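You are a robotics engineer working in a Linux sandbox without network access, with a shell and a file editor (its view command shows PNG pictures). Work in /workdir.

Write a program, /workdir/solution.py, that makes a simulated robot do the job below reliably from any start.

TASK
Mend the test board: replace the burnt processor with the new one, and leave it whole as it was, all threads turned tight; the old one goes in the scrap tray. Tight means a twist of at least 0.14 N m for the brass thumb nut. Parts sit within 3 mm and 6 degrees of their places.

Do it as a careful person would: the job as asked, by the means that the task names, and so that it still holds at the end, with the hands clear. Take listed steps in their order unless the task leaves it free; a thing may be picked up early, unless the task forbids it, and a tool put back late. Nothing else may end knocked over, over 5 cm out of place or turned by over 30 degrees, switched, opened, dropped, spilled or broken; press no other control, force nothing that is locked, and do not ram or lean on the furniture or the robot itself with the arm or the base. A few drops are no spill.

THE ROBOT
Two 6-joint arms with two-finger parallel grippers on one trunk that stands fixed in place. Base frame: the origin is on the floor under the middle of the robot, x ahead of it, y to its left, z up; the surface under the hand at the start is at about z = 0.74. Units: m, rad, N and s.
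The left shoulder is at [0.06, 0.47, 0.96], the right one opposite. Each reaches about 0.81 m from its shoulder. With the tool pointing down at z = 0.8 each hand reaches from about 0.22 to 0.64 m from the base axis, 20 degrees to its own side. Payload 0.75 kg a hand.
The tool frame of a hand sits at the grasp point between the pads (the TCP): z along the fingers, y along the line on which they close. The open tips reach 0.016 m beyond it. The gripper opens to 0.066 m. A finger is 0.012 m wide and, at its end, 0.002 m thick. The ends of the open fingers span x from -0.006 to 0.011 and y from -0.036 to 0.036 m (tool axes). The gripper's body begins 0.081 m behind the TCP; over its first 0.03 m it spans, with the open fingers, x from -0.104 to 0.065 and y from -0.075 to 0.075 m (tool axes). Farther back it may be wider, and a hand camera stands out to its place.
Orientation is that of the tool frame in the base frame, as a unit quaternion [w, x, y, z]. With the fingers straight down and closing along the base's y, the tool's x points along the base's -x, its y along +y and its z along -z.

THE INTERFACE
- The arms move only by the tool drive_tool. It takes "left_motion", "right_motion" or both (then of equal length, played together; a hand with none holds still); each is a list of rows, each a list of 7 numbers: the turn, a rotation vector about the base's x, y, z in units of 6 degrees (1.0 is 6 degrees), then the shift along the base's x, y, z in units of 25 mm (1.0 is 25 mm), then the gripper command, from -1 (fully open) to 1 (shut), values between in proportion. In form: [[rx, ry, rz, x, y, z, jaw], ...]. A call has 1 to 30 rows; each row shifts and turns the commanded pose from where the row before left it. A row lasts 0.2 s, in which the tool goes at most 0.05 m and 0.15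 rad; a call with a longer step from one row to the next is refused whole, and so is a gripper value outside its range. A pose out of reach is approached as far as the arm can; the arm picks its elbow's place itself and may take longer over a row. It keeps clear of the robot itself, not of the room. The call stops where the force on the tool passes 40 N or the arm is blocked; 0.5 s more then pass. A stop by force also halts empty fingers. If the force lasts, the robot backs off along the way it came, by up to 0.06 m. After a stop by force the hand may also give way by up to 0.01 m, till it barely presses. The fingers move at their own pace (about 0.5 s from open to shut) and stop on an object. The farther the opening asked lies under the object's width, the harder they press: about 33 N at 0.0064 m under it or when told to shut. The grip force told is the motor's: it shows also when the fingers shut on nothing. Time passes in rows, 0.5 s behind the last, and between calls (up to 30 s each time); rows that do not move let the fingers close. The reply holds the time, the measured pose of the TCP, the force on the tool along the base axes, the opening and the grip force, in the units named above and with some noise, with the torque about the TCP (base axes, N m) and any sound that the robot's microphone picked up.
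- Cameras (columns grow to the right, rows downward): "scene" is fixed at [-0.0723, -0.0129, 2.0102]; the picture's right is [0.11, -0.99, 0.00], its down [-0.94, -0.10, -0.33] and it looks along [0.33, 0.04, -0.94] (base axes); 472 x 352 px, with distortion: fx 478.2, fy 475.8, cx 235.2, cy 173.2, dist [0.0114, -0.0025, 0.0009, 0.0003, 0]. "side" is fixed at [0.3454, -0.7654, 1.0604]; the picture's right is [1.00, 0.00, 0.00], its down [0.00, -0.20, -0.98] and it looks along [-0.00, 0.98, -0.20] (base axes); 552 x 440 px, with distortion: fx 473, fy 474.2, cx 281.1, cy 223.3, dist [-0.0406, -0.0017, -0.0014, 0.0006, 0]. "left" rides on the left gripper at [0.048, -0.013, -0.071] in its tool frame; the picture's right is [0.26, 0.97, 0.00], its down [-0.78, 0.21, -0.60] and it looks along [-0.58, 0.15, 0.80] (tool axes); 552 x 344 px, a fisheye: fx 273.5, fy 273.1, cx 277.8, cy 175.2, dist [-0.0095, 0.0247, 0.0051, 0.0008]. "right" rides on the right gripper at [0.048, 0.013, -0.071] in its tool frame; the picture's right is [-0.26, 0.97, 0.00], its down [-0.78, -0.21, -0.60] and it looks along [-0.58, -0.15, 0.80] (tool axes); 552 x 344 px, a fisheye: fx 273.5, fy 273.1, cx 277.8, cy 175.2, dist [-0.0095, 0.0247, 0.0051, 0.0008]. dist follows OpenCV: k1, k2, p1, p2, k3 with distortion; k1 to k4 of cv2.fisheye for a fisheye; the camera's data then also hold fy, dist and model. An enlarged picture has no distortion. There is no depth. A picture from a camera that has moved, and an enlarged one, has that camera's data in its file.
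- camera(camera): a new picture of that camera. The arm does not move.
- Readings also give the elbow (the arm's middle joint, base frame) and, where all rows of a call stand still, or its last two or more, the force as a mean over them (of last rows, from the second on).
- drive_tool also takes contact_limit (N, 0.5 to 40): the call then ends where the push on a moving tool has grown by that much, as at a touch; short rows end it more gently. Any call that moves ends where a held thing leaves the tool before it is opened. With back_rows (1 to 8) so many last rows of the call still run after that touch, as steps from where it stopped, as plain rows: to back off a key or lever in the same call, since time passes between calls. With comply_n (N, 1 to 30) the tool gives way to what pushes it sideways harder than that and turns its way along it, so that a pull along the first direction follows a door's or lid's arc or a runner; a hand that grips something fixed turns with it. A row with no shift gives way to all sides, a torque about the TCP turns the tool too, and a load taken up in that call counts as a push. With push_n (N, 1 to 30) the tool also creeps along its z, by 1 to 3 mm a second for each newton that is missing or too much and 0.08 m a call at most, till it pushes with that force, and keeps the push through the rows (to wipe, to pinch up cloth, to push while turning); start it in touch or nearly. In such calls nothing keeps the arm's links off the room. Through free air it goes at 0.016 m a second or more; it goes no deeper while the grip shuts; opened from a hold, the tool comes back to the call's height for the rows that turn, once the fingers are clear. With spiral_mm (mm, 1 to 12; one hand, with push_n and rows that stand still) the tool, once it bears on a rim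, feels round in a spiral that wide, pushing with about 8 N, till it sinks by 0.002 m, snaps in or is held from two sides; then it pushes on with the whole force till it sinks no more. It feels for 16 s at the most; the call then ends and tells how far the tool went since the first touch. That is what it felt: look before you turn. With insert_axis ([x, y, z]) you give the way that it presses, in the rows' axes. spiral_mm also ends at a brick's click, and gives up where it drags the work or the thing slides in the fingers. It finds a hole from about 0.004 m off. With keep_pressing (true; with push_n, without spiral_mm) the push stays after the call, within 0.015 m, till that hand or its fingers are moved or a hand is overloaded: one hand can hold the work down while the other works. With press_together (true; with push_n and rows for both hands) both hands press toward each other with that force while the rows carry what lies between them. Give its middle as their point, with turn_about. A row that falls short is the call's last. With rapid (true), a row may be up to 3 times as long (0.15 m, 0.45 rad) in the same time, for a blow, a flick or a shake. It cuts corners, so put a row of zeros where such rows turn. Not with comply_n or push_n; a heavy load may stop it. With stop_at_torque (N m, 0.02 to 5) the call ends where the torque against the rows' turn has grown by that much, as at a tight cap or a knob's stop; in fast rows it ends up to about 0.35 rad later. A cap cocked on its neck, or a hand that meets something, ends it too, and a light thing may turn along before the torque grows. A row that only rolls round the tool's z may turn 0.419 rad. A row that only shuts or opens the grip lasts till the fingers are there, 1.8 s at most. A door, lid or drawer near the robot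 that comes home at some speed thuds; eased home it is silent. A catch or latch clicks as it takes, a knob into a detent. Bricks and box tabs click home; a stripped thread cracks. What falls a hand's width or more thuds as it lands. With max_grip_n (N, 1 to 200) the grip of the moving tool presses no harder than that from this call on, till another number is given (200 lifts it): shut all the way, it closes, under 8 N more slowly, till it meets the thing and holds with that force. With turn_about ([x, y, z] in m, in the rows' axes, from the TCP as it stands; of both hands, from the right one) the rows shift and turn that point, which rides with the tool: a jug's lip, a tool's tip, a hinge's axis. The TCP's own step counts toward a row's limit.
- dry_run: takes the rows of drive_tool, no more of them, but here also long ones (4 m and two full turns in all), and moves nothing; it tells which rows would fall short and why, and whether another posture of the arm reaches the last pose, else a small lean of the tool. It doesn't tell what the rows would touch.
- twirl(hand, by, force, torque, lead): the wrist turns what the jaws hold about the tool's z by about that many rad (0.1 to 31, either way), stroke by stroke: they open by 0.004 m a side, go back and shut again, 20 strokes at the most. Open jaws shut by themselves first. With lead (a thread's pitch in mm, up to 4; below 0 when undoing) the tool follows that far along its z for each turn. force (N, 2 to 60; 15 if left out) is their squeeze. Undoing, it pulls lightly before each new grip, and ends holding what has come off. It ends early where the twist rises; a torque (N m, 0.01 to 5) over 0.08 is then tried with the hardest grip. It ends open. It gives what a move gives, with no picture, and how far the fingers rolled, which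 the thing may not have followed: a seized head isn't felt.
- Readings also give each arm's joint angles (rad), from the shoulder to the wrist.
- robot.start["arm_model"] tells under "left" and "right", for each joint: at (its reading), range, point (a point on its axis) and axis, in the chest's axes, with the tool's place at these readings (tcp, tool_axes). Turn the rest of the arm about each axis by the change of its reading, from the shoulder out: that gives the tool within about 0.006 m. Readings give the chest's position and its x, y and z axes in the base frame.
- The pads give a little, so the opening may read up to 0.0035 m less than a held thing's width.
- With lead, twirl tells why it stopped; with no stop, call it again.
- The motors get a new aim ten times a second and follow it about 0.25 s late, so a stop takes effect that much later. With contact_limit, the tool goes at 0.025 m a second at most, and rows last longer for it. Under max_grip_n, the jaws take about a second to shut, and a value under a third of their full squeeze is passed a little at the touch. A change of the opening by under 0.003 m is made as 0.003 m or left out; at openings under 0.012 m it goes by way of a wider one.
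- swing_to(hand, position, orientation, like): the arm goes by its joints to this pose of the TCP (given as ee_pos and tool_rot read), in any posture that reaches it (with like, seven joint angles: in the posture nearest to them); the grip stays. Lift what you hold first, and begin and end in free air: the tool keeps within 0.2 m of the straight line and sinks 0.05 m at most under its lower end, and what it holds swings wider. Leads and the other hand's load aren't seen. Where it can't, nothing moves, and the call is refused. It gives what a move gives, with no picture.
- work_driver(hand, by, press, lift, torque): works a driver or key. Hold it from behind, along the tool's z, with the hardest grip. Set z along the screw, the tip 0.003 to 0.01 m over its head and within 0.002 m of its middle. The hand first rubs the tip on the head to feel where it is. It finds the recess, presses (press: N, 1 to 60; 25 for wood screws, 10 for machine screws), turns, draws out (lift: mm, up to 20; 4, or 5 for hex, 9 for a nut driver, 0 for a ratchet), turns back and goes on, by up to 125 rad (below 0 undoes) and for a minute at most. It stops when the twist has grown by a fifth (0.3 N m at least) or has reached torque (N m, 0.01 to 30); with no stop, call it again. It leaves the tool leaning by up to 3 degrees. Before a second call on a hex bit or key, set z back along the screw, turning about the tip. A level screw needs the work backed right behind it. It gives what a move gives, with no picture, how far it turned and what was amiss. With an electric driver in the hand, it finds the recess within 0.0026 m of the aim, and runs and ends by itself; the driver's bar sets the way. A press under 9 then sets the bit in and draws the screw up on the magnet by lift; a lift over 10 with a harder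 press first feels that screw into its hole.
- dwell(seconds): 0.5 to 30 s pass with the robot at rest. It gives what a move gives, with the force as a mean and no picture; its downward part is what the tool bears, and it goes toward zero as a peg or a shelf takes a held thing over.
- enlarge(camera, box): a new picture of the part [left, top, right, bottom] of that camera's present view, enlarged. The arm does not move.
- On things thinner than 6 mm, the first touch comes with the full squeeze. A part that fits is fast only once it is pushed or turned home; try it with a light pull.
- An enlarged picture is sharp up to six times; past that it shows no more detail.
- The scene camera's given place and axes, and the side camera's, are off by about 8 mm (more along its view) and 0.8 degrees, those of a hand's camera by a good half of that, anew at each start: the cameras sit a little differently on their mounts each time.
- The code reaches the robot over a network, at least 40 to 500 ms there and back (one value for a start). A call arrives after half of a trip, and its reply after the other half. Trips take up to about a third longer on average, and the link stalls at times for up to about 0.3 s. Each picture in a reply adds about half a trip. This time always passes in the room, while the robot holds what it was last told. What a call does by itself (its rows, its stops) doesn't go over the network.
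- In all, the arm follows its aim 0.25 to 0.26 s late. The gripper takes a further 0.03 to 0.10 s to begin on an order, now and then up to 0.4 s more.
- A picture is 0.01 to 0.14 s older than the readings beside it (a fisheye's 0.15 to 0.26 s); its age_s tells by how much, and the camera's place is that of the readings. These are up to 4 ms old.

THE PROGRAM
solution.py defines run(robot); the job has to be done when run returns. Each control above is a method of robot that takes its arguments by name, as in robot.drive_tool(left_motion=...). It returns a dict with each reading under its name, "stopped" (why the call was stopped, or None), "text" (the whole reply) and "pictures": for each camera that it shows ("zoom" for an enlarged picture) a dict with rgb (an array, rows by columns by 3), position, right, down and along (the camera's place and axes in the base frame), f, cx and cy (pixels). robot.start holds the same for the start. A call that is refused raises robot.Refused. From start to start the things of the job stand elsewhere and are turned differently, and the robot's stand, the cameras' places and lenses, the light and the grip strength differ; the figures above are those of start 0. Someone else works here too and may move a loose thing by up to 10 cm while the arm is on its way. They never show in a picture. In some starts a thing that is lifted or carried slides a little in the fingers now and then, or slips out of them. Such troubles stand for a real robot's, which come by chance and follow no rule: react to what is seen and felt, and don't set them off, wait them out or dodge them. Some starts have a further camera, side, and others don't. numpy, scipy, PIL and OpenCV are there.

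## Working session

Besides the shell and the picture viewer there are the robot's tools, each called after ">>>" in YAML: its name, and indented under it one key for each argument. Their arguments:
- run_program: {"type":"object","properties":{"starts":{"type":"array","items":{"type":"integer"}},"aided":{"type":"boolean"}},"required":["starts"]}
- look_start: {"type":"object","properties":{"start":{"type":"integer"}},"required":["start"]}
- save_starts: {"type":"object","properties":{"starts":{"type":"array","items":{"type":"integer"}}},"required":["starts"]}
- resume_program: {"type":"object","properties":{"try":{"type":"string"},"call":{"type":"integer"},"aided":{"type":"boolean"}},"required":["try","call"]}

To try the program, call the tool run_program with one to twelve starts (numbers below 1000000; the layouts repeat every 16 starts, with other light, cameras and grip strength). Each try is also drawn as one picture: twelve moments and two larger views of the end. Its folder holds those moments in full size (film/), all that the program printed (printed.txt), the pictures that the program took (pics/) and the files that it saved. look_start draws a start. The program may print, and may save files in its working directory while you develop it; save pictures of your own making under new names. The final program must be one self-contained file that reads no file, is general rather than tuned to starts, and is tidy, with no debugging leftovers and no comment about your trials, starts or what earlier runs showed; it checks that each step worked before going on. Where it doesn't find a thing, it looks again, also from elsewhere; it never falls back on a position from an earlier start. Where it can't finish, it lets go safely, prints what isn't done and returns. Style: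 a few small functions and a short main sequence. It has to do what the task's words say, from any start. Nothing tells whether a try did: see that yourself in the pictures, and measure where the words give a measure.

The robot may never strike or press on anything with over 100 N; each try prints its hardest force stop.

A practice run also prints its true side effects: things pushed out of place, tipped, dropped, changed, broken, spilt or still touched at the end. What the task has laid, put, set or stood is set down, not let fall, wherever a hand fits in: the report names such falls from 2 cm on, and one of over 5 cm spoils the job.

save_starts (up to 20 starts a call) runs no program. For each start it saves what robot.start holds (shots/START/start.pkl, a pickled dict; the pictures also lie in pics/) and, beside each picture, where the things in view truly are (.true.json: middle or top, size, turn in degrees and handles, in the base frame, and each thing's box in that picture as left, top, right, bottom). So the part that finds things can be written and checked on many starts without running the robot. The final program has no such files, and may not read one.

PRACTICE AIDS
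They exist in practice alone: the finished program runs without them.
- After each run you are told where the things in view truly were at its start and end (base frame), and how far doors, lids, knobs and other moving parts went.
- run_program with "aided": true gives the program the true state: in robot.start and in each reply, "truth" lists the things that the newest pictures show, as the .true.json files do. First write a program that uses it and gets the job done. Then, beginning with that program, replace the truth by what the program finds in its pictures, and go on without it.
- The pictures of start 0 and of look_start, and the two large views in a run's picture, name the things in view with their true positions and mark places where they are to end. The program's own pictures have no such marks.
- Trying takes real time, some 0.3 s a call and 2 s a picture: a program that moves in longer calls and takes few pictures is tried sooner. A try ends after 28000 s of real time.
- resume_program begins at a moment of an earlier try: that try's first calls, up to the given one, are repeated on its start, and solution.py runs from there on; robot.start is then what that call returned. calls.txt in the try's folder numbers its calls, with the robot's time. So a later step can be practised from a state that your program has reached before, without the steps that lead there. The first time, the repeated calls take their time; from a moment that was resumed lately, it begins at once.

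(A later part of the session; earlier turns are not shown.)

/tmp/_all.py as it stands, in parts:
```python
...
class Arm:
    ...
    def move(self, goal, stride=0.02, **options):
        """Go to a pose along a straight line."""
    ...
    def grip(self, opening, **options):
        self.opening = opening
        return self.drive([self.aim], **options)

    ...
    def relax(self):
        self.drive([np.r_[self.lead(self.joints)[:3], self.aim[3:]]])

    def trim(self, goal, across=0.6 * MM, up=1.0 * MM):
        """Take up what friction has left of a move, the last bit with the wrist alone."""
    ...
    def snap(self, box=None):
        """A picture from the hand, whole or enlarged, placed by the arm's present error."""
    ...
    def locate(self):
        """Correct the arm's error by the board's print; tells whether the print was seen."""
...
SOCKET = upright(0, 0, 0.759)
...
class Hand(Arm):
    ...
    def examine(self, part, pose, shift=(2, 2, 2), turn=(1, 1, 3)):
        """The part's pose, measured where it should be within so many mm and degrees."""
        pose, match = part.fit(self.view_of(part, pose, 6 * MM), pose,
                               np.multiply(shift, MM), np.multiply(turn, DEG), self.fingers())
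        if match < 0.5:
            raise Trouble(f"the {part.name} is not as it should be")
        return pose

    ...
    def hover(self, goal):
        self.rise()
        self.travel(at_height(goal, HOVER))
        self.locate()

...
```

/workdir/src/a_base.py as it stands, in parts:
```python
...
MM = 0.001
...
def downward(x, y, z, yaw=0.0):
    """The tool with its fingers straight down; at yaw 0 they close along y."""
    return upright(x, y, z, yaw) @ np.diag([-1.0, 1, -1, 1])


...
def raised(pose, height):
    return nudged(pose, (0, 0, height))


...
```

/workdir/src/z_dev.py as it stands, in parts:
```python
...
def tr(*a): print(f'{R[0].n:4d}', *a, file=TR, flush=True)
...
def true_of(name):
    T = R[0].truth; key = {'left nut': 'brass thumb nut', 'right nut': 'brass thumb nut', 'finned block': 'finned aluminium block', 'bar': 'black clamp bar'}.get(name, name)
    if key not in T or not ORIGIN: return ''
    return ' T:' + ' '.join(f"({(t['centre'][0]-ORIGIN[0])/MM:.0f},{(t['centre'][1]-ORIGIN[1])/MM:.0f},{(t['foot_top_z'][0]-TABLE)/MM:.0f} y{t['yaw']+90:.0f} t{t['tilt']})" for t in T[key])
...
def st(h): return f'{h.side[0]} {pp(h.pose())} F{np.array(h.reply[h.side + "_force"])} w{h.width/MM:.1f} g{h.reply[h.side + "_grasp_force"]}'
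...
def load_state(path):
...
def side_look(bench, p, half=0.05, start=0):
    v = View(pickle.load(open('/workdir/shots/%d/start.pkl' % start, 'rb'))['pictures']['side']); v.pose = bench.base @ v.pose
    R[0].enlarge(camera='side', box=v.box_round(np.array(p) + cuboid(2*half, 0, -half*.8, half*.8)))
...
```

```bash
cd /workdir && cat src/e_hand.py src/f_job.py
```

```text
# ---------------------------------------------------------------- handling

HOVER = 0.86
CARRYING = 0.790
STUD_TOP = 0.784
STUDS = [upright(0, 0.06, 0.778), upright(0, -0.06, 0.778)]
SOCKET = upright(0, 0, 0.759)
SEAT = upright(0, 0, 0.763)
TRAY_FLOOR = 0.744


class Hand(Arm):
    """An arm that takes parts and sets them down; hold is the held part's pose in the tool frame."""
    part = hold = None

    def view_of(self, part, pose, margin):
        return self.snap(self.box_round(carry(pose, cylinder(part.radius + margin, 0, part.top))))

    def fingers(self):
        return [carry(self.pose(), finger(self.width, side, 0.06)) for side in (-1, 1)]

    def examine(self, part, pose, shift=(2, 2, 2), turn=(1, 1, 3)):
        """The part's pose, measured where it should be within so many mm and degrees."""
        pose, match = part.fit(self.view_of(part, pose, 6 * MM), pose,
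                               np.multiply(shift, MM), np.multiply(turn, DEG), self.fingers())
        if match < 0.5:
            raise Trouble(f"the {part.name} is not as it should be")
        return pose

    def spot(self, part):
        """Measure the part from above, if it lies near its last place."""
        places = grid(upright(*part.pose[:3, 3]), part.radius + 0.03, 0.4 * MM)
        seen = part.sight(self.view_of(part, part.pose, 0.025), places)
        if not seen:
            raise Trouble(f"the {part.name} is not at its last place")
        part.pose = level(self.examine(part, min(seen, key=lambda pose: apart(pose, part.pose)), (4, 4, 8), (2, 2, 3)))

    def rise(self):
        if self.pose()[2, 3] < HOVER - 0.01:
            self.move(at_height(self.pose(), HOVER), 0.015)

    def hover(self, goal):
        self.rise()
        self.travel(at_height(goal, HOVER))
        self.locate()

    def rolled(self, goal, angle, depth=TIP):
        """The goal within reach, with the last joint at this angle."""
        return self.pose(np.r_[self.exact(self.reaching(goal, depth))[:5], angle])

    def easiest_grip(self, part, target):
        return min(part.grips, key=lambda grip: sum(self.solve(pose @ grip)[5] ** 2 for pose in (part.pose, target)))

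    def surround(self, part, grasp):
        """Bring the open fingers round a part; grasp() gives the tool's pose for the part's latest one."""
        self.opening = part.opening
        self.hover(grasp())
        self.spot(part)
        above = part.top - (part.grips[0][2, 3] - TIP) + 5 * MM
        self.travel(at_height(grasp(), max(grasp()[2, 3] + above + 0.02, CARRYING + TIP + 0.01)))
        self.move(raised(grasp(), above), 0.008)
        self.locate()
        part.pose = level(self.examine(part, part.pose))
        self.trim(raised(grasp(), above))
        self.lower(grasp(), part.sink, part.name)

    def lower(self, goal, press, name):
        self.move(raised(goal, -press), 0.003)
        if self.pose()[2, 3] > goal[2, 3] + 1.6 * MM:
            raise Trouble(f"something is in the way of the {name}")

    def close_on(self, part):
        self.grip(0.0, max_grip_n=part.squeeze)
        if abs(self.width - part.width) > 2.5 * MM:
            raise Trouble(f"the fingers missed the {part.name}")

    def pick(self, part, target):
        self.surround(part, lambda: self.reaching(part.pose @ self.easiest_grip(part, target)))
        self.close_on(part)
        self.part, self.hold = part, inv(self.pose()) @ part.pose

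    def resting(self, pose, height):
        """The tool's pose that holds the part over this pose, with the lowest of part and fingers at this height."""
        goal = self.reaching(at_height(pose, height) @ inv(self.hold), self.hold[2, 3])
        lowest = np.r_[carry(self.hold, self.part.foot), finger(self.width, 1), finger(self.width, -1)]
        return raised(goal, height - carry(goal, lowest)[:, 2].min())

    def check_hold(self):
        """Make sure that the part is still held, and measure how it lies in the fingers."""
        part = self.part
        part.pose = self.pose() @ self.hold
        if abs(self.width - part.width) > 3.5 * MM:
            self.part = None
            raise Trouble(f"the {part.name} slipped from the fingers")
        self.hold = inv(self.pose()) @ self.examine(part, part.pose, (3, 3, 3), (2, 4, 2))

    def carry_to(self, target, height=CARRYING):
        here = self.pose() @ self.hold
        self.move(raised(self.pose(), height - here[2, 3]), 0.006)
        self.check_hold()
        self.travel(self.resting(target, height), 0.015)
        self.locate()
        self.check_hold()

    def line_up(self, target, height):
        """Hold the part exactly over the target, at this height."""
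        self.move(self.resting(target, height), 0.006)
        self.locate()
        self.check_hold()
        self.trim(self.resting(target, height))

    def set_down(self, target):
        self.lower(self.resting(target, target[2, 3]), 3.5 * MM, self.part.name)
        self.part.pose = target
        self.let_go()

    def let_go(self):
        self.relax()
        self.grip(self.part.opening)
        self.part = None
        self.move(raised(self.pose(), 0.02), 0.005)

    def lifts(self):
        """Pull lightly; tells whether the held nut comes along."""
        before, aim = self.pose(), self.aim
        self.move(raised(before, 4.5 * MM))
        if self.pose()[2, 3] > before[2, 3] + 2.2 * MM:
            return True
        self.drive([aim])
        return False

    def regrip(self, nut, angle):
        """Let go of a nut on its stud, roll back to this angle and take it again."""
        self.relax()
        self.grip(nut.opening)
        self.roll(angle)
        self.swing(self.joints)
        self.locate()
        self.trim(self.rolled(nut.pose @ nut.grips[0], angle, 0.012), 0.8 * MM, 2 * MM)
        self.relax()
        self.close_on(nut)

    def unscrew(self, nut, stud):
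        self.surround(nut, lambda: self.rolled(at_height(stud, nut.pose[2, 3]) @ nut.grips[0], -STROKE, 0.012))
        self.relax()
        self.close_on(nut)
        for _ in range(14):
            nut.pose = at_height(stud, min(nut.pose[2, 3] + 0.9 * MM, STUD_TOP))
            self.roll(STROKE, 0.2)
            hold = inv(self.pose()) @ nut.pose
            if self.lifts():
                self.part, self.hold = nut, hold
                return
            self.regrip(nut, -STROKE)
        raise Trouble(f"the {nut.name} does not come off")

    def start_thread(self, stud):
        """Press the held nut on its stud and turn until it has caught."""
        nut = self.part
        self.roll(STROKE)
        self.swing(self.joints)
        for _ in range(3):
            self.locate()
            self.check_hold()
            place = upright(*stud[:3, 3], yaw_of(self.pose() @ self.hold))
            self.trim(self.resting(place, STUD_TOP + 4 * MM))
            self.move(self.resting(place, STUD_TOP - 5 * MM), 0.002)
            self.roll(-STROKE, 0.2)
            if not self.lifts():
                self.part, nut.pose = None, at_height(stud, STUD_TOP - MM)
                return
            self.move(raised(self.pose(), 4 * MM))
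            self.roll(STROKE)
        raise Trouble(f"the {nut.name} does not catch its thread")

    def tighten(self, nut):
        firm = 0
        for _ in range(12):
            self.regrip(nut, STROKE)
            for angle in np.linspace(STROKE, -STROKE, 13)[1:]:
                self.roll(angle, 0.17)
                twist = self.joints[5] - self.aim[5]
                firm = firm + 1 if twist > 0.03 else 0
                if firm >= 5:
                    self.part = nut
                    return self.let_go()
            nut.pose = at_height(nut.pose, max(nut.pose[2, 3] - 0.9 * MM, STUDS[0][2, 3]))
        raise Trouble(f"the {nut.name} does not get tight")


def level(pose):
    """The pose without its tilt, if that is too small to be real."""
    return upright(*pose[:3, 3], yaw_of(pose)) if tilt_of(pose) < 4 * DEG else pose


# ---------------------------------------------------------------- the job

TILES = [upright(x, y, TABLE) for y in (-0.2, 0, 0.2, -0.4) for x in (-0.13, 0.03)]
MAT = grid(upright(-0.04, 0, TABLE), 0.36, 1.5 * MM)


class Job:
    def __init__(self, robot):
        self.bench = Bench(robot)
        self.hands = [Hand(robot, side, self.bench) for side in ("left", "right")]
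        self.nuts = [Nut(name, stud) for name, stud in zip(("left nut", "right nut"), STUDS)]
        self.block = Block("finned block", SEAT)
        self.burnt = Chip("burnt processor", SOCKET, burnt=True)
        self.fresh = Chip("new processor", TILES[0], burnt=False)
        self.tray = Tray("scrap tray", TILES[1])

    def take_stock(self):
        for hand in self.hands:
            hand.swing(hand.solve(hand.resting_place()))
        self.bench.map_board()
        self.find(self.fresh)
        self.find(self.tray)
        self.block_place = self.free_place(self.block, [self.nearest_hand(SEAT)], (0, 0.2))

    def clear_view(self):
        for hand in self.hands:
            if apart(hand.pose(), hand.resting_place()) > 0.03:
                hand.rise()
                hand.travel(hand.resting_place())

    def nearest_hand(self, pose):
        return min(self.hands, key=lambda hand: hand.distance(pose[:3, 3]))

    def use(self, hand):
        if not hand.ready:
            hand.calibrate()
        return hand

    def find(self, part):
        """Look for a part at its last place, then all over the bench."""
        self.clear_view()
        others = [nut.pose for nut in self.nuts if isinstance(part, Nut) and nut is not part]
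        for count, tile in enumerate([part.pose, at_height(part.pose, TABLE), *TILES]):
            places = grid(upright(*tile[:3, 3]), 0.14, 0.5 * MM)
            seen = [pose for pose in part.sight(self.bench.zoom(places[::560, ::560].reshape(-1, 3)), places)
                    if pose[0, 3] < 0.15 and all(apart(pose, other) > 0.018 for other in others)]
            pose = min(seen, key=lambda pose: apart(pose, part.pose), default=None)
            if seen and (count or apart(pose, part.pose) < 6 * MM):
                part.pose = pose
                return
        raise Trouble(f"the {part.name} is nowhere to be seen")

    def free_place(self, part, hands, near, clear_of=None):
        """A place on the bare mat for a part, within reach of these hands."""
        self.clear_view()
        room = free_room(self.bench.zoom(MAT[::480, ::480].reshape(-1, 3)), MAT)
        if clear_of is not None:
            room = np.minimum(room, norm((MAT - clear_of[:3, 3]) * (1, 0.6, 0), axis=-1) - 0.045)
        outline = part.outline
        margin = np.min([np.roll(room, -np.rint(point / (1.5 * MM)).astype(int), (0, 1)) for point in outline], 0)
        beyond = np.max([hand.distance(MAT) for hand in hands], 0) - 0.585
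        worth = np.minimum(margin, 0.03) - 0.04 * norm(MAT[..., :2] - near, axis=-1) - 0.5 * np.maximum(beyond, 0)
        worth[(margin < 0.008) | (beyond > 0.035) | (MAT[..., 0] > 0.02)] = -np.inf
        if worth.max() == -np.inf:
            raise Trouble(f"there is no room for the {part.name}")
        return upright(*MAT.reshape(-1, 3)[worth.argmax()])

    def park(self, hand, place, height=CARRYING):
        hand.carry_to(place, height)
        hand.move(hand.resting(place, place[2, 3] + 6 * MM), 0.008)
        hand.check_hold()
        hand.set_down(place)

    def hand_over(self, part, taker):
        """Have the other hand lay a part on the mat where this one reaches it."""
        giver, = (hand for hand in self.hands if hand is not taker)
        place = self.free_place(part, self.hands, part.pose[:2, 3])
        outward = taker.outward(place)
        if isinstance(part, Chip):
            place = place @ upright(0, 0, 0, np.arctan2(outward[1], outward[0]))
        self.use(giver).pick(part, place)
        self.park(giver, place)
        self.find(part)

    def fetch(self, part, hand, target):
        self.find(part)
        if hand.lean_for(part.pose @ part.grips[0]) > 3 * DEG and self.nearest_hand(part.pose) is not hand:
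            self.hand_over(part, hand)
        self.use(hand).pick(part, target)

    def take_off_nut(self, nut, stud):
        hand = self.nearest_hand(stud)
        place = self.free_place(nut, [hand], (-0.12, 0.14 if hand.side == "left" else -0.14), self.block_place)
        self.use(hand).unscrew(nut, stud)
        self.park(hand, place, 0.803)

    def take_off_block(self):
        hand = self.nearest_hand(SEAT)
        place = self.free_place(self.block, [hand], self.block_place[:2, 3])
        self.use(hand).pick(self.block, place)
        self.park(hand, place)

    def scrap_chip(self):
        self.find(self.tray)
        hand = self.nearest_hand(self.burnt.pose)
        if hand.distance(self.tray.pose[:3, 3]) > 0.675:
            hand = self.nearest_hand(self.tray.pose)

        def place():
            yaw = wrapped(yaw_of(self.tray.pose) + np.pi / 2, np.pi)
            return upright(*self.tray.pose[:2, 3], TRAY_FLOOR, yaw)

        self.fetch(self.burnt, hand, place())
        hand.carry_to(place())
        self.tray.pose = hand.examine(self.tray, self.tray.pose, (6, 6, 3), (1, 1, 3))
        self.park(hand, place())
        self.find(self.burnt)
        if apart(self.burnt.pose, self.tray.pose) > 0.03:
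            raise Trouble("the burnt processor is not in the tray")

    def fit_chip(self):
        hand = self.nearest_hand(SOCKET)
        self.fetch(self.fresh, hand, SOCKET)
        hand.carry_to(SOCKET)
        hand.line_up(SOCKET, SOCKET[2, 3] + 6 * MM)
        hand.set_down(SOCKET)
        hand.locate()
        self.fresh.pose = hand.examine(self.fresh, SOCKET, (2, 2, 2), (4, 4, 3))

    def fit_block(self):
        hand = self.nearest_hand(SEAT)
        self.fetch(self.block, hand, SEAT)
        hand.carry_to(SEAT)
        hand.line_up(SEAT, SEAT[2, 3] + 20 * MM)
        hand.set_down(SEAT)
        hand.locate()
        self.block.pose = hand.examine(self.block, SEAT)

    def fit_nut(self, nut, stud):
        hand = self.nearest_hand(stud)
        self.fetch(nut, hand, stud)
        hand.carry_to(stud, 0.803)
        hand.start_thread(stud)
        hand.tighten(nut)

    def steps(self):
        return [self.take_stock,
                lambda: self.take_off_nut(self.nuts[0], STUDS[0]),
                lambda: self.take_off_nut(self.nuts[1], STUDS[1]),
                self.take_off_block, self.scrap_chip, self.fit_chip, self.fit_block,
                lambda: self.fit_nut(self.nuts[0], STUDS[0]),
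                lambda: self.fit_nut(self.nuts[1], STUDS[1]), self.clear_view]


def run(robot):
    job = Job(robot)
    for step in job.steps():
        step()
```

```bash
cd /workdir && cat src/z_dev.py exp/full.py tools/build.sh tools/t.sh tools/fits.py tools/devlib.py tools/mont.py
```

```text
# ======== DEV ONLY
import pickle, time, traceback, functools
np.set_printoptions(precision=1, suppress=True, linewidth=200)
LOG = []; TR = open('trace.txt', 'w'); VIEWS = []; R = [None]
def tr(*a): print(f'{R[0].n:4d}', *a, file=TR, flush=True)
class Spy:
    def __init__(s, robot):
        s._r = robot; s.start = robot.start; s.Refused = robot.Refused; s.n = 0; s.truth = {}; R[0] = s; s.note(robot.start)
    def note(s, r):
        for i, t in enumerate(r.get('truth') or []):
            if 'centre' in t: s.truth.setdefault(t['name'], []); s.truth[t['name']] = [u for u in r['truth'] if u['name'] == t['name']]
    def __getattr__(s, name):
        def call(**kw):
            r = getattr(s._r, name)(**kw); s.n += 1; s.note(r)
            extra = [f'{k}={v}' for k, v in r.items() if k not in ('text', 'truth', 'pictures', 'time', 'taken', 'stopped') and not k.startswith(('left_', 'right_', 'chest', 'left joints', 'right joints')) and 'times' not in k and not k.startswith(('stops so', 'stopped in'))]
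            if r.get('stopped') or extra: tr(f'   !! [{name}] {str(r.get("stopped"))[:90]}', *extra)
            LOG.append((s.n, name, kw, {k: v for k, v in r.items() if k != 'pictures'}))
            return r
        return call
def pp(p): return f'{(p[:3,3]-(0,0,TABLE))/MM} y{yaw_of(p)/DEG:.1f} t{tilt_of(p)/DEG:.1f}'
def true_of(name):
    T = R[0].truth; key = {'left nut': 'brass thumb nut', 'right nut': 'brass thumb nut', 'finned block': 'finned aluminium block', 'bar': 'black clamp bar'}.get(name, name)
    if key not in T or not ORIGIN: return ''
    return ' T:' + ' '.join(f"({(t['centre'][0]-ORIGIN[0])/MM:.0f},{(t['centre'][1]-ORIGIN[1])/MM:.0f},{(t['foot_top_z'][0]-TABLE)/MM:.0f} y{t['yaw']+90:.0f} t{t['tilt']})" for t in T[key])
ORIGIN = []
def wrap(cls, name, after):
    f = getattr(cls, name)
    @functools.wraps(f)
    def g(self, *a, **k):
        try: r = f(self, *a, **k)
        except Trouble as t: tr(f'   xx {name}: {t}'); raise
        txt = after(self, r, *a, **k)
        if txt: tr(f'{name}:', txt)
        return r
    setattr(cls, name, g)
def st(h): return f'{h.side[0]} {pp(h.pose())} F{np.array(h.reply[h.side + "_force"])} w{h.width/MM:.1f} g{h.reply[h.side + "_grasp_force"]}'
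def _fit(s, r, view, pose, *a):
    VIEWS.append(dict(n=R[0].n, name=s.name, view={**view.__dict__, 'rgb': view.rgb.astype(np.uint8)}, guess=pose, args=a, pose=r[0], match=r[1]))
    return f'{s.name} {pp(r[0])} d{gap(r[0], pose)[3:]/MM} m{r[1]:.2f}' + true_of(s.name)
wrap(Part, 'fit', _fit)
wrap(Arm, 'locate', lambda s, r: None if r else 'FAILED')
wrap(Arm, 'trim', lambda s, r, *a: None if r else f'missed {gap(s.pose(), a[0])[3:]/MM}')
wrap(Arm, 'calibrate', lambda s, r: f'{s.side} {s.error[:6]/DEG} {s.error[6:12]/MM}')
wrap(Arm, 'roll', lambda s, r, *a, **k: f'q{s.joints[5]:.2f} lag {(s.joints[5]-s.aim[5])*1000:.0f} T{s.reply[s.side + "_torque"][2]} z{(s.pose()[2,3]-TABLE)/MM:.1f} w{s.width/MM:.1f}' if s.opening == 0 else None)
wrap(Hand, 'lower', lambda s, r, goal, *a: st(s) + f' off {gap(s.pose(), goal)[3:]/MM}')
wrap(Hand, 'close_on', lambda s, r, *a: st(s))
wrap(Hand, 'lifts', lambda s, r: f'{r} ' + st(s))
wrap(Hand, 'check_hold', lambda s, r: f'{s.hold[:3,3]/MM} tilt {s.hold[:2,2]/DEG}')
wrap(Job, 'find', lambda s, r, p: f'{p.name} {pp(p.pose)}' + true_of(p.name))
wrap(Job, 'free_place', lambda s, r, p, *a: f'{p.name} {pp(r)}')
def save_state(job, k):
    import copy
    def strip(o): return {k: v for k, v in o.__dict__.items() if k != 'robot'}
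    class P(pickle.Pickler):
        def persistent_id(s, o): return 'robot' if o is R[0] else None
        def reducer_override(s, o):
            if type(o).__name__ in CLASSES: return (dict, ((('__c', type(o).__name__),),), None, None, iter(o.__dict__.items()))
            return NotImplemented
    P(open(f's{k}.pkl', 'wb')).dump(dict(job=job, origin=list(ORIGIN), n=R[0].n))
CLASSES = ('Job', 'Hand', 'Bench', 'View', 'Nut', 'Block', 'Chip', 'Tray', 'Bar')
def load_state(path):
    class U(pickle.Unpickler):
        def persistent_load(s, i): return R[0]
    d = U(open(path, 'rb')).load(); made = {}
    def build(o):
        if isinstance(o, list): return [build(v) for v in o]
        if isinstance(o, dict) and '__c' in o:
            if id(o) not in made:
                c = globals()[o['__c']]; made[id(o)] = x = c.__new__(c); x.__dict__.update({k: build(v) for k, v in o.items() if k != '__c'})
            return made[id(o)]
        return o
    ORIGIN[:] = d['origin']; R[0].n = d['n']; return build(d['job'])
def side_look(bench, p, half=0.05, start=0):
    v = View(pickle.load(open('/workdir/shots/%d/start.pkl' % start, 'rb'))['pictures']['side']); v.pose = bench.base @ v.pose
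    R[0].enlarge(camera='side', box=v.box_round(np.array(p) + cuboid(2*half, 0, -half*.8, half*.8)))
real_run = run
def run(robot):
    robot = Spy(robot)
    if 'finned aluminium block' in robot.truth and robot.start['time'] < 1: ORIGIN[:] = robot.truth['finned aluminium block'][0]['centre']
    try: experiment(robot)
    except Exception as e: tr(traceback.format_exc()); print('FAILED', repr(e)[:200])
    finally: pickle.dump(LOG, open('log.pkl', 'wb')); pickle.dump(VIEWS, open('views.pkl', 'wb'))
RESUME = None
def experiment(robot):
    job, first = (load_state(RESUME[0]), RESUME[1]) if RESUME else (Job(robot), 0)
    for k, step in list(enumerate(job.steps()))[first:]:
        if k: save_state(job, k)
        tr(f'==== step {k}'); step()
    print('DONE')
#!/bin/bash
# build.sh [exp file [run step]]
cd /workdir; cat src/[a-y]_*.py > solution.py
if [ -n "$1" ]; then cat src/z_dev.py "$1" >> solution.py; fi
if [ -n "$2" ]; then echo "RESUME = ('/workdir/runs/$2/s$3.pkl', $3)" >> solution.py; grep "==== step $3" runs/$2/trace.txt; fi
python3 -m py_compile solution.py
#!/bin/bash
# t.sh run [from step] : trace without rolls
cat /workdir/runs/$1*/trace.txt | grep -v '^ *File\|^    [a-z~^]\|^      [ a-z~^]' | sed -n "/==== step ${2:-0}/,/==== step ${3:-99}/p" | grep -v "${4:-roll:}"
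# fits.py run idx... : draw fits
import sys
exec(open('/workdir/tools/devlib.py').read())
CL={'left nut':Nut,'right nut':Nut,'finned block':Block,'scrap tray':Tray,'bar':Bar}
def draw(e,pose=None,size=400):
    v=mkview(e['view']); im=np.ascontiguousarray(v.rgb.astype(np.uint8)); c=CL.get(e['name'],Chip)
    for p,col in ((e['guess'],(0,128,255)),(e['pose'] if pose is None else pose,(255,0,255))):
        for f in c.faces: cv2.polylines(im,[cv2.convexHull((v.project(carry(p,f))*8).astype(np.int32))],True,col,1,cv2.LINE_AA,3)
    for h in e['args'][2]: cv2.polylines(im,[cv2.convexHull(np.clip(v.project(h),-3000,3000).astype(np.int32))],True,(0,255,0),1)
    im=cv2.resize(im,None,fx=size/max(im.shape),fy=size/max(im.shape),interpolation=cv2.INTER_AREA); cv2.putText(im,f"{e['n']} m{e['match']:.2f}",(3,14),0,.5,(0,255,0)); return im
if __name__=='__main__':
    V=pickle.load(open(glob.glob(f'/workdir/runs/{sys.argv[1]}*/views.pkl')[0],'rb'))
    sel=[V[i] if i<0 else min(V,key=lambda e:abs(e['n']-i)) for i in map(int,sys.argv[2:])]
    show([draw(e) for e in sel],4)
import glob,pickle,json,os
_src=''.join(open(f).read() for f in sorted(glob.glob('/workdir/src/[a-y]_*.py')))
exec(compile(_src,'/tmp/_all.py','exec')); open('/tmp/_all.py','w').write(_src)
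np.set_printoptions(precision=2,suppress=True,linewidth=200)
def show(ims,cols=3,out='/tmp/m.png',scale=1):
    ims=[np.clip(i,0,255).astype(np.uint8) for i in ims]; ims=[np.dstack([i]*3) if i.ndim==2 else i for i in ims]
    if scale!=1: ims=[cv2.resize(i,None,fx=scale,fy=scale,interpolation=cv2.INTER_AREA) for i in ims]
    h=max(i.shape[0] for i in ims); w=max(i.shape[1] for i in ims); rows=-(-len(ims)//cols)
    W=np.zeros((h*rows,w*min(cols,len(ims)),3),np.uint8)
    for k,i in enumerate(ims): W[k//cols*h:k//cols*h+i.shape[0],k%cols*w:k%cols*w+i.shape[1]]=i
    cv2.imwrite(out,W[...,::-1])
from PIL import Image
def pic(path):
    j=json.load(open(path.replace('.png','.json'))); j['rgb']=np.array(Image.open(path).convert('RGB')); return j
def state(path):
    d=pickle.load(open(path,'rb')); bench=Bench.__new__(Bench); bench.__dict__.update(d['bench']); arms={}
    for s in ('left','right'):
        a=Arm.__new__(Arm); a.__dict__.update(d[s]); a.bench=bench; arms[s]=a
    return bench,arms,d
def pnp(view,known,start):
    view.pose=start
    for reach in (40,8,3):
        pairs=match_print(view,known,reach)
        if pairs is None: return None
        P=view.pose
        f=least_squares(lambda x: softened((view.project(pairs[0],nudged(P,x[3:],x[:3]))-pairs[1]).ravel(),.5),np.zeros(6),x_scale=.01)
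        view.pose=nudged(P,f.x[3:],f.x[:3])
    return view.pose,len(pairs[0]),np.sqrt((f.fun**2).mean())
def mkview(d):
    v=View.__new__(View); v.__dict__.update(d); v.rgb=v.rgb.astype(np.float32); return v
def data(pat,tag):
    out=[]
    for f in sorted(glob.glob(f'/workdir/runs/{pat}/data.pkl')):
        d=pickle.load(open(f,'rb'))
        for e in d['D']:
            if e['tag']==tag: e['view']=mkview(e['view']); e['run']=f.split('/')[-2]; e['start_truth']=d['truth']; out.append(e)
    return out
import sys
from PIL import Image, ImageDraw
def mont(files,out='/tmp/m.png',cols=3,scale=1.0):
    ims=[Image.open(f).convert('RGB') for f in files]
    ims=[i.resize((int(i.width*scale),int(i.height*scale)),Image.LANCZOS) if scale!=1 else i for i in ims]
    w=max(i.width for i in ims);h=max(i.height for i in ims)
    rows=(len(ims)+cols-1)//cols
    W=Image.new('RGB',(w*min(cols,len(ims)),h*rows))
    for k,i in enumerate(ims):
        W.paste(i,(w*(k%cols),h*(k//cols)))
        ImageDraw.Draw(W).text((w*(k%cols)+2,h*(k//cols)+2),'/'.join(files[k].split('/')[-3:]).replace('/pics/',' '),fill=(0,255,0))
    W.save(out)
import os
if os.path.exists("/tmp/m.png"): os.remove("/tmp/m.png")
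if __name__=='__main__':
    mont(sys.argv[3:],cols=int(sys.argv[1]),scale=float(sys.argv[2]))
```

```bash
cd /workdir && ls runs | tail -8; ls runs/027_start0 | head -30; tools/t.sh 027 3
```

```text
025_start16
025_start17
025_start18
025_start22
025_start26
025_start28
026_start0
027_start0
calls.txt
film
film.png
log.pkl
pics
printed.txt
s1.pkl
s2.pkl
s3.pkl
s4.pkl
solution.py
trace.txt
views.pkl
 238 ==== step 3
 243 free_place: finned block [  0.5 193.5   0. ] y-0.0 t0.0
 248 fit: finned block [ 0.1 -0.4 23.2] y0.4 t0.7 d[ 0.1 -0.4  0.2] m0.99 T:(0,0,23 y0 t0)
 253 fit: finned block [-0.  -0.4 23.4] y0.4 t0.8 d[-0.1  0.   0.2] m0.95 T:(0,0,23 y0 t0)
 259 lower: l [-0.9 -2.4 53.4] y-89.8 t0.3 F[ 0.4 -0.9  3.6] w66.1 g0.1 off [-0.9  0.5 -2. ]
 260 close_on: l [-0.4 -2.4 53.2] y-89.9 t0.3 F[ 3.1 -3.9  6.7] w57.4 g33.0
 262 fit: finned block [-1.   0.8 49.1] y0.1 t0.9 d[-0.4  0.2 -0.2] m0.91 T:(-1,1,50 y0 t0)
 262 check_hold: [ 2.3  0.2 30. ] tilt [ 0.9 -0.4]
 266 fit: finned block [  1.2 193.9  50. ] y-0.2 t0.2 d[-0.  -0.2  0. ] m0.88 T:(2,194,50 y0 t1)
 266 check_hold: [ 2.1  0.1 29.9] tilt [ 1.  -0.4]
 268 fit: finned block [ -1.3 194.6   4.4] y-0.2 t0.5 d[-0.1  0.2  0.1] m0.94 T:(-1,195,4 y0 t1)
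 268 check_hold: [ 2.3  0.1 29.9] tilt [ 0.8 -0.3]
 269 lower: l [  0.3 190.4  29.7] y-90.1 t0.8 F[-5.8  3.7 14.5] w57.4 g32.6 off [-0.3 -0.3 -0.2]
 272 ==== step 4
 276 find: scrap tray [  25.5 -200.5    0. ] y-90.0 t0.0 T:(25,-200,0 y0 t0)
 278 find: burnt processor [7.3 2.2 0. ] y0.8 t0.0 T:(0,0,19 y0 t0)
 279 free_place: burnt processor [-152.5  -25.5    0. ] y-0.0 t0.0
 284 fit: burnt processor [-0.5  0.4 21.5] y0.4 t0.2 d[-5.6 -1.2 21.5] m0.92 T:(0,0,19 y0 t0)
 289 fit: burnt processor [-0.7  0.1 21.1] y0.3 t0.2 d[-0.2 -0.3 -0.4] m0.87 T:(0,0,19 y0 t0)
 299 lower: l [ 1.7  0.2 35.5] y0.3 t0.4 F[-10.   10.2   5.2] w42.9 g0.1 off [-0.6  0.1 -1.6]
 300 close_on: l [ 3.1 -0.4 35.6] y0.2 t0.2 F[-4.2  4.8  5.6] w36.9 g15.3
 301    !! [drive_tool] stopped in row 3 (left hand): the held thing left the tool; the commanded pose is now the 
 301    xx check_hold: the burnt processor slipped from the fingers
 301 Traceback (most recent call last):
<run_path>.Trouble: the burnt processor slipped from the fingers
```

View /workdir/start0/pics/000_scene.png

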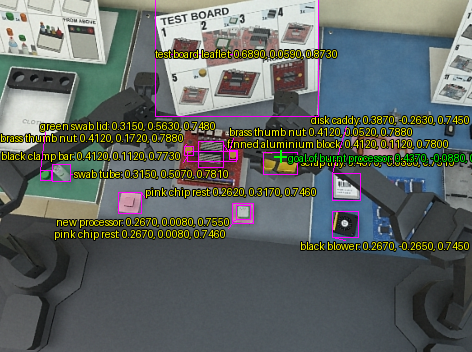

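View /workdir/start0/pics/000_side.png

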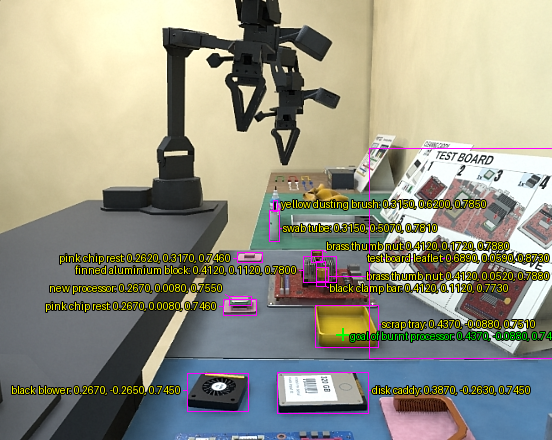

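```bash
cd /workdir && ls runs; cat runs/022*/printed.txt | head -40; sed -n '/^def experiment/,$p' runs/022*/solution.py | head -70
```

```text
002_start1
003_start0
004_start0
005_start0
006_start0
006_start1
006_start6
007_start12
007_start13
007_start2
007_start26
007_start31
007_start6
007_start7
007_start9
008_start0
009_start0
010_start0
011_start0
012_start0
012_start1
012_start2
013_start0
013_start1
014_start0
015_start0
016_start0
017_start0
017_start2
018_start0
018_start2
019_start0
019_start2
020_start2
021_start0
022_start0
023_start0
024_start0
025_start16
025_start17
025_start18
025_start22
025_start26
025_start28
026_start0
027_start0
   9 t464 over: at [ 2.85  0.55 79.72] lean [ 0.21 -0.17] yaw 0.0 F [-1.2, 0.4, -1.2] w 42.2 g 0.1 off [-0.15  0.55 -0.28]
  14 t468 over: at [ 2.96  0.24 42.63] lean [-0.1   0.06] yaw -0.1 F [4.8, -3.1, -1.4] w 42.2 g 0.0 off [-0.04  0.24 -0.37]
  15 t470 down: at [ 2.04  1.11 35.58] lean [ 0.12 -0.07] yaw -0.2 F [-3.2, 4.2, 11.1] w 41.4 g 0.0 off [-0.96  1.11  0.58]
  17 t471 gripped: at [ 2.04 -0.3  35.49] lean [ 0.12 -0.07] yaw -0.2 F [-8.9, 7.7, 10.0] w 36.9 g 15.6 off [-0.96 -0.3   0.49]
  19 t472 lifted: at [ 2.2  -0.03 45.84] lean [-0.15  0.08] yaw -0.2 F [0.3, -1.7, -7.0] w 36.9 g 15.5 off [-0.8  -0.03 10.84]
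[([0.412, 0.112, 0.773], -90.0, 0)]
True
True
  29 t482 pressed: at [-139.28  -21.88   16.32] lean [ 0.32 -0.52] yaw -0.1 F [-3.8, 6.7, 9.2] w 36.9 g 15.6 off [ 0.72 -1.88  0.32]
[([0.271, 0.089, 0.742], -90.0, 0)]
[([0.271, 0.089, 0.742], -90.0, 0)]
  43 t501 pressed: at [-140.05  -20.33   16.49] lean [-0.19 -0.04] yaw -0.5 F [-8.3, 11.9, 12.3] w 46.0 g 0.0 off [-0.05 -0.33  0.49]
  44 t502 gripped: at [-138.38  -22.96   16.58] lean [ 0.24 -0.41] yaw -0.3 F [-1.9, 3.9, 8.9] w 36.9 g 12.6 off [ 1.62 -2.96  0.58]
  45 t504 lifted: at [-140.68  -18.97   35.17] lean [-0.08  0.07] yaw -0.1 F [5.3, -9.7, -7.7] w 36.9 g 12.9 off [-0.68  1.03 19.17]
[([0.271, 0.093, 0.761], -90.0, 0)]
saved s6 at call 46
def experiment(robot):
    bench, arms, d = load_state(robot, '/workdir/runs/016_start0/s5.pkl'); a = arms['left']; a.read(robot.start); a.bias = np.zeros((2, 6))
    def chips(): return true_of(robot, 'burnt')
    B = [150, 20, 390, 260]
    a.swing(a.joints); a.grip(0.042)
    for z in (0.82, 0.783):
        g = downward(0.003, 0, z, 0); a.move(g); a.locate(); a.trim(g, 0.6 * MM); tell(a, 'over', g)
    g = downward(0.003, 0, 0.775, 0); a.move(raised(g, -0.003), stride=0.003); tell(a, 'down', g); side_look(robot, bench, (0, 0, 0.765), 0.04)
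    a.grip(0.0, max_grip_n=15); tell(a, 'gripped', g)
    a.move(raised(g, 0.012), stride=0.003); a.locate(); tell(a, 'lifted', g); a.snap(B); side_look(robot, bench, (0, 0, 0.77), 0.04); print(chips())
    if a.width < .03 or a.width > .04: return
    a.move(raised(g, 0.045)); 
    g = downward(-0.14, -0.02, 0.740 + 0.016, 0); a.move(raised(g, 0.064)); print(a.locate()); side_look(robot, bench, (0, 0, 0.765), 0.04)
    a.move(raised(g, 0.008)); print(a.locate()); a.snap(B); a.move(raised(g, -0.004), stride=0.002); tell(a, 'pressed', g); a.relax(); a.grip(0.047); print(chips())
    a.move(raised(g, 0.02)); a.snap(B); print(chips())
    for yaw in (0, 1.57):
        a.move(downward(-0.03, 0, 0.83, yaw) if yaw == 0 else downward(0, 0, 0.82, yaw)); a.locate(); a.zoom(carry(upright(0, 0, .76), cuboid(.07, .07, 0, 0)))
    a.move(downward(-0.14, -0.02, 0.83, 0)); a.locate()
    a.move(raised(g, 0.015)); a.move(raised(g, -0.004), stride=0.003); tell(a, 'pressed', g); a.grip(0.0); tell(a, 'gripped', g)
    a.move(raised(g, 0.02), stride=0.004); tell(a, 'lifted', g); a.snap(B); print(chips())
    save_state('s6', bench, arms)
```

```bash
cd /workdir && python3 - <<'E'
import pickle,numpy as np
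L=pickle.load(open('runs/027_start0/log.pkl','rb'))
for n,name,kw,r in L[-14:]:
    print(n,name,{k:(np.round(v,2).tolist() if 'motion' in k and len(v)<5 else v if 'motion' not in k else len(v)) for k,v in kw.items()})
    if 'left_ee_pos' in r: print('    ',r['left_ee_pos'],r['left_force'],r['left_grip_width'],r['left_grasp_force'])
print(L[-1][3]['text'])
E
ls runs/027_start0/pics | tail -5
```

```text
288 camera {'camera': 'left'}
289 enlarge {'camera': 'left', 'box': [188, 52, 348, 198]}
290 drive_tool {'left_motion': [[-0.17, -0.3, 0.0, 0.16, -0.17, 0.75, -0.29]]}
     [0.417, 0.1175, 0.7877] [8.6, -9.1, -5.2] 0.0429 0.1
291 drive_tool {'left_motion': [[0.08, 0.08, 0.01, -0.02, 0.03, -0.28, -0.29]]}
     [0.4171, 0.1178, 0.787] [-2.6, 0.8, -2.1] 0.0429 0.0
292 drive_tool {'left_motion': [[-0.03, 0.01, -0.0, -0.01, -0.02, -0.0, -0.29]]}
     [0.4166, 0.1183, 0.7871] [-2.4, 3.2, -1.2] 0.0429 0.0
293 drive_tool {'left_motion': [[-0.05, -0.01, -0.0, 0.01, -0.04, -0.0, -0.29]]}
     [0.4163, 0.1167, 0.7875] [1.2, -0.4, -0.6] 0.0429 0.1
294 drive_tool {'left_motion': [[0.02, -0.02, 0.0, 0.02, 0.01, -0.0, -0.29]]}
     [0.4176, 0.116, 0.7874] [4.7, -5.9, -0.6] 0.0429 0.0
295 drive_tool {'left_motion': [[0.05, 0.04, -0.01, -0.03, 0.04, 0.0, -0.29]]}
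     [0.4178, 0.1161, 0.7875] [0.3, -0.6, -1.8] 0.0429 0.1
296 drive_tool {'left_motion': [[0.04, 0.04, -0.01, -0.04, 0.04, 0.0, -0.29]]}
     [0.416, 0.1178, 0.7875] [-2.0, 3.8, -1.0] 0.0429 0.1
297 drive_tool {'left_motion': [[-0.03, -0.03, 0.0, 0.03, -0.03, -0.0, -0.29]]}
     [0.4159, 0.1179, 0.7876] [-6.2, 6.3, -1.0] 0.0429 0.0
298 drive_tool {'left_motion': [[-0.04, -0.04, -0.01, 0.03, -0.03, -0.0, -0.29]]}
     [0.4172, 0.1174, 0.7878] [-0.1, 0.0, -1.3] 0.0429 0.1
299 drive_tool {'left_motion': [[0.12, 0.15, 0.01, -0.1, 0.08, -0.47, -0.29], [0.01, 0.0, 0.02, -0.03, -0.03, -0.12, -0.29], [-0.05, -0.05, 0.0, 0.08, -0.09, -0.03, -0.29], [0.04, -0.02, -0.02, 0.02, 0.02, -0.12, -0.29]]}
     [0.4162, 0.1172, 0.7763] [-10.0, 10.2, 5.2] 0.0429 0.1
300 drive_tool {'left_motion': [[0.0, 0.0, 0.0, 0.0, 0.0, 0.0, 1.0]], 'max_grip_n': 18}
     [0.4176, 0.1166, 0.7763] [-4.2, 4.8, 5.6] 0.0369 15.3
301 drive_tool {'left_motion': 5}
     [0.4173, 0.1151, 0.7953] [3.2, -2.4, 0.3] 0.0072 0.0
time: 440.2
left_ee_pos: [0.4173, 0.1151, 0.7953]
left_tool_rot: [-0.014, 0.03, 0.999, 0.013]
left_force: [3.2, -2.4, 0.3]
left_torque: [0.12, 0.2, 0.04]
left_grip_width: 0.0072
left_grasp_force: 0.0
left_joint angles: [0.782, 0.75, 0.0, 1.319, 0.0, 1.11, 0.721]
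left_elbow: [0.2359, 0.295, 1.1389]
right_ee_pos: [0.2996, -0.5203, 1.0208]
right_tool_rot: [0.0, 0.001, 1.0, -0.001]
right_force: [0.7, -0.5, -0.4]
right_torque: [-0.02, -0.01, 0.03]
right_grip_width: 0.0661
right_grasp_force: 0.1
right_joint angles: [-0.206, -0.368, 0.0, 2.075, -0.002, 1.435, -0.206]
right_elbow: [0.0089, -0.4589, 1.261]
left joints allow a turn about the tool's z of: [3.665, -2.269]
chest position: [0.0, 0.0002, 0.96]
chest axes: [[1.0, 0.0, 0.0], [0.0, 1.0, 0.0], [0.0, 0.0, 1.0]]
stopped in row 3 (left hand): the held thing left the tool; the commanded pose is now the measured one
321_zoom.png
325_left.json
325_left.png
326_zoom.json
326_zoom.png
```

```bash
cd /workdir && ls runs/027_start0/film; python3 tools/fits.py 027 284 289; cp /tmp/m.png /tmp/a.png; python3 tools/mont.py 2 1 runs/022_start0/pics/$(ls runs/022_start0/pics | grep png | tail -1) runs/022_start0/pics/$(ls runs/022_start0/pics | grep png | tail -3 | head -1); ls runs/022_start0/pics | grep png | tail -22
```

```text
00_0s.png
01_22s.png
02_44s.png
03_70s.png
04_101s.png
05_122s.png
06_160s.png
07_190s.png
08_241s.png
09_310s.png
10_373s.png
11_440s.png
362_zoom.png
366_left.png
373_left.png
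378_zoom.png
381_left.png
382_zoom.png
383_zoom.png
387_left.png
388_zoom.png
390_left.png
391_zoom.png
396_zoom.png
398_left.png
399_zoom.png
401_left.png
402_zoom.png
404_left.png
410_zoom.png
```

View /tmp/a.png

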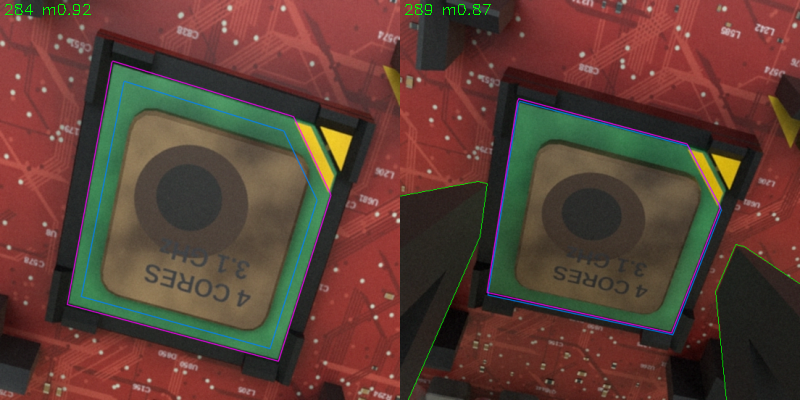

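View /tmp/m.png

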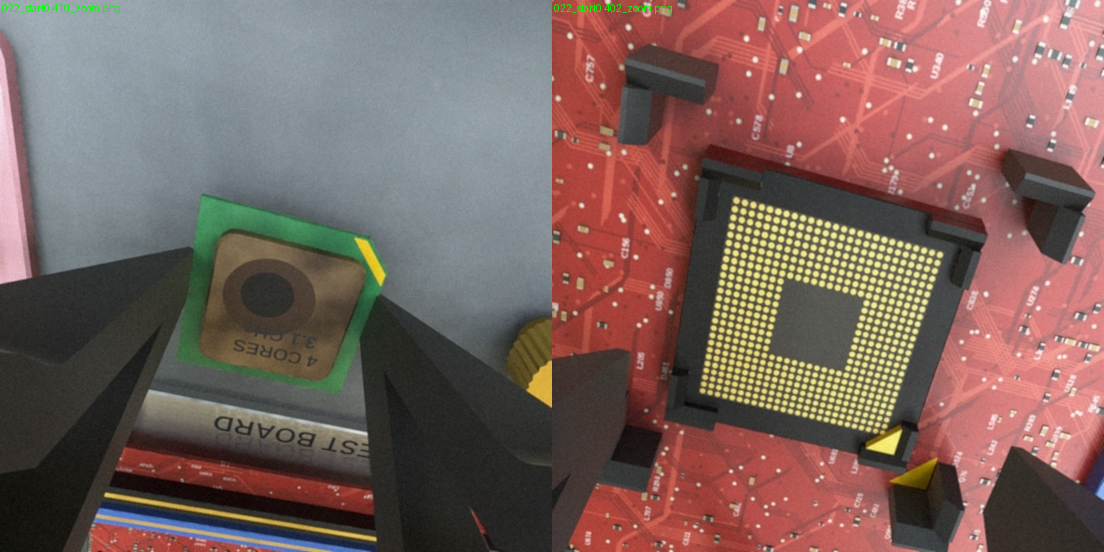

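```bash
cd /workdir && cat > exp/lid.py <<'E'
RESUME = None
def experiment(robot):
    job = load_state(RESUME[0]); h = job.hands[0]; chip = job.burnt
    h.hover(downward(0.003, 0, 0.8)); 
    for op, press in ((0.02, 4), (0.0425, 4), (0.035, 4)):
        h.opening = op
        g = downward(0.003, 0, 0.775)
        h.move(raised(g, 0.012), 0.008); h.locate(); h.examine(chip, SOCKET); h.trim(raised(g, 0.012))
        h.move(raised(g, -press * MM), 0.003); tr('down', op, st(h))
        h.relax(); tr('relaxed', st(h))
    h.move(raised(g, -3 * MM), 0.003); tr('down', st(h))
    h.grip(0.0, max_grip_n=25); tr('grip', st(h))
    h.move(raised(g, 0.012), 0.003); tr('up', st(h)); h.locate(); h.snap([150, 20, 390, 260]); side_look(job.bench, (0, 0, 0.772), 0.03)
    tr(true_of('burnt processor'))
    h.move(raised(g, 0.04), 0.006); tr('up', st(h)); h.locate(); side_look(job.bench, (0, 0, 0.80), 0.03)
    tr(true_of('burnt processor'))
E
tools/build.sh exp/lid.py 027_start0 4
```

```text
 272 ==== step 4
```

>>> resume_program:
  try: "027_start0"
  call: 272
  aided: true

```text
start 0: the program ran to its end; ended at 456 s after 46 calls; force stops 0; side effects: rig burnt is still touched; picture: runs/028_start0/film.png
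truly, at the start (base frame, m): new processor middle [0.267, 0.008, 0.755], turned -86.0 degrees; finned aluminium block middle [0.412, 0.112, 0.78], turned -90.0 degrees; black clamp bar middle [0.412, 0.112, 0.773], turned -90.0 degrees; brass thumb nut middle [0.412, 0.172, 0.788], turned -90.0 degrees; brass thumb nut middle [0.412, 0.052, 0.788], turned -90.0 degrees; rig scrap top [0.437, -0.088, 0.744], turned -90.0 degrees; pink chip rest middle [0.262, 0.317, 0.746], turned -90.0 degrees; pink chip rest middle [0.267, 0.008, 0.746], turned -86.0 degrees; scrap tray middle [0.437, -0.088, 0.751], turned -90.0 degrees; swab tube middle [0.315, 0.507, 0.781], turned -90.0 degrees; black blower middle [0.267, -0.265, 0.745], turned -98.0 degrees; disk caddy middle [0.387, -0.263, 0.745], turned -87.0 degrees; test board leaflet middle [0.689, 0.059, 0.873], turned -72.0 degrees; green swab lid middle [0.315, 0.563, 0.748], turned -90.0 degrees; yellow dusting brush middle [0.315, 0.62, 0.785], turned -90.0 degrees
truly, at the end (base frame, m): new processor middle [0.267, 0.008, 0.755], turned -86.0 degrees; finned aluminium block middle [0.413, 0.305, 0.757], turned -90.0 degrees; black clamp bar middle [0.413, 0.305, 0.75], turned -90.0 degrees; brass thumb nut middle [0.294, 0.252, 0.75], turned 58.0 degrees; brass thumb nut middle [0.256, 0.246, 0.75], turned 76.0 degrees; burnt processor middle [0.414, 0.109, 0.809], turned -90.0 degrees; rig scrap top [0.437, -0.088, 0.744], turned -90.0 degrees; pink chip rest middle [0.267, 0.008, 0.746], turned -86.0 degrees; scrap tray middle [0.437, -0.088, 0.751], turned -90.0 degrees; test board leaflet middle [0.689, 0.059, 0.873], turned -72.0 degrees; pink chip rest middle [0.262, 0.317, 0.746], turned -90.0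 degrees; blue main board middle [0.327, -0.41, 0.748], turned -88.0 degrees; pink cooler rest middle [0.497, -0.36, 0.748], turned -90.0 degrees; black blower middle [0.267, -0.265, 0.745], turned -98.0 degrees; disk caddy middle [0.387, -0.263, 0.745], turned -87.0 degrees; copper heat pipe middle [0.497, -0.358, 0.753], turned -90.0 degrees
```

```bash
cd /workdir && cat runs/028_start0/trace.txt; P=runs/028_start0/pics; python3 tools/mont.py 3 0.8 $(ls $P/*zoom.png | tail -3)
```

```text
 279 fit: burnt processor [-0.2  0.  20.7] y0.4 t0.9 d[-0.2  0.   1.7] m0.86 T:(0,0,19 y0 t0)
 285 down 0.02 l [ 2.3  0.2 39.7] y-0.3 t0.2 F[-7.   6.4 19.7] w20.5 g0.1
 286 relaxed l [ 3.4 -0.9 39.9] y-0.4 t0.5 F[ 5.1 -4.9  3.8] w20.9 g1.8
 289 fit: burnt processor [-0.4  0.7 20.6] y-0.6 t0.2 d[-0.4  0.7  1.6] m0.88 T:(0,0,19 y-1 t0)
 291 down 0.0425 l [ 3.  -0.1 35.2] y0.4 t0.2 F[-9.7  9.4 10.6] w43.7 g2.1
 292 relaxed l [ 3.   0.  35.2] y0.5 t0.2 F[-1.7  2.1  0.8] w43.3 g1.1
 293    !! [drive_tool] stopped in row 2 (left hand): the held thing left the tool; the commanded pose is now the 
 295 fit: burnt processor [-0.  -0.2 20.6] y0.3 t0.4 d[-0.  -0.2  1.6] m0.88 T:(0,0,19 y0 t0)
 308 down 0.035 l [ 1.9 -0.4 36.8] y-0.1 t0.3 F[-2.1  2.1 13.9] w35.0 g2.5
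 309 relaxed l [ 3.5 -2.4 36.9] y0.1 t0.8 F[ 8.8 -9.1 -2.9] w34.6 g0.6
 310 down l [ 3.6 -1.9 36.9] y0.0 t0.6 F[-9.8  7.7  5.4] w34.2 g0.1
 311 grip l [ 4.3 -0.4 36.6] y0.0 t0.1 F[-3.2  3.4  6.8] w28.1 g22.1
 312 up l [ 3.  -1.6 54. ] y0.0 t0.4 F[ 8.4 -7.6 -6.6] w28.1 g22.1
 315  T:(-1,-2,36 y0 t0)
 316 up l [ 5.5 -2.6 84.3] y0.0 t1.2 F[ 0.3 -2.  -7.1] w28.1 g22.0
 318  T:(2,-3,66 y0 t1)
```

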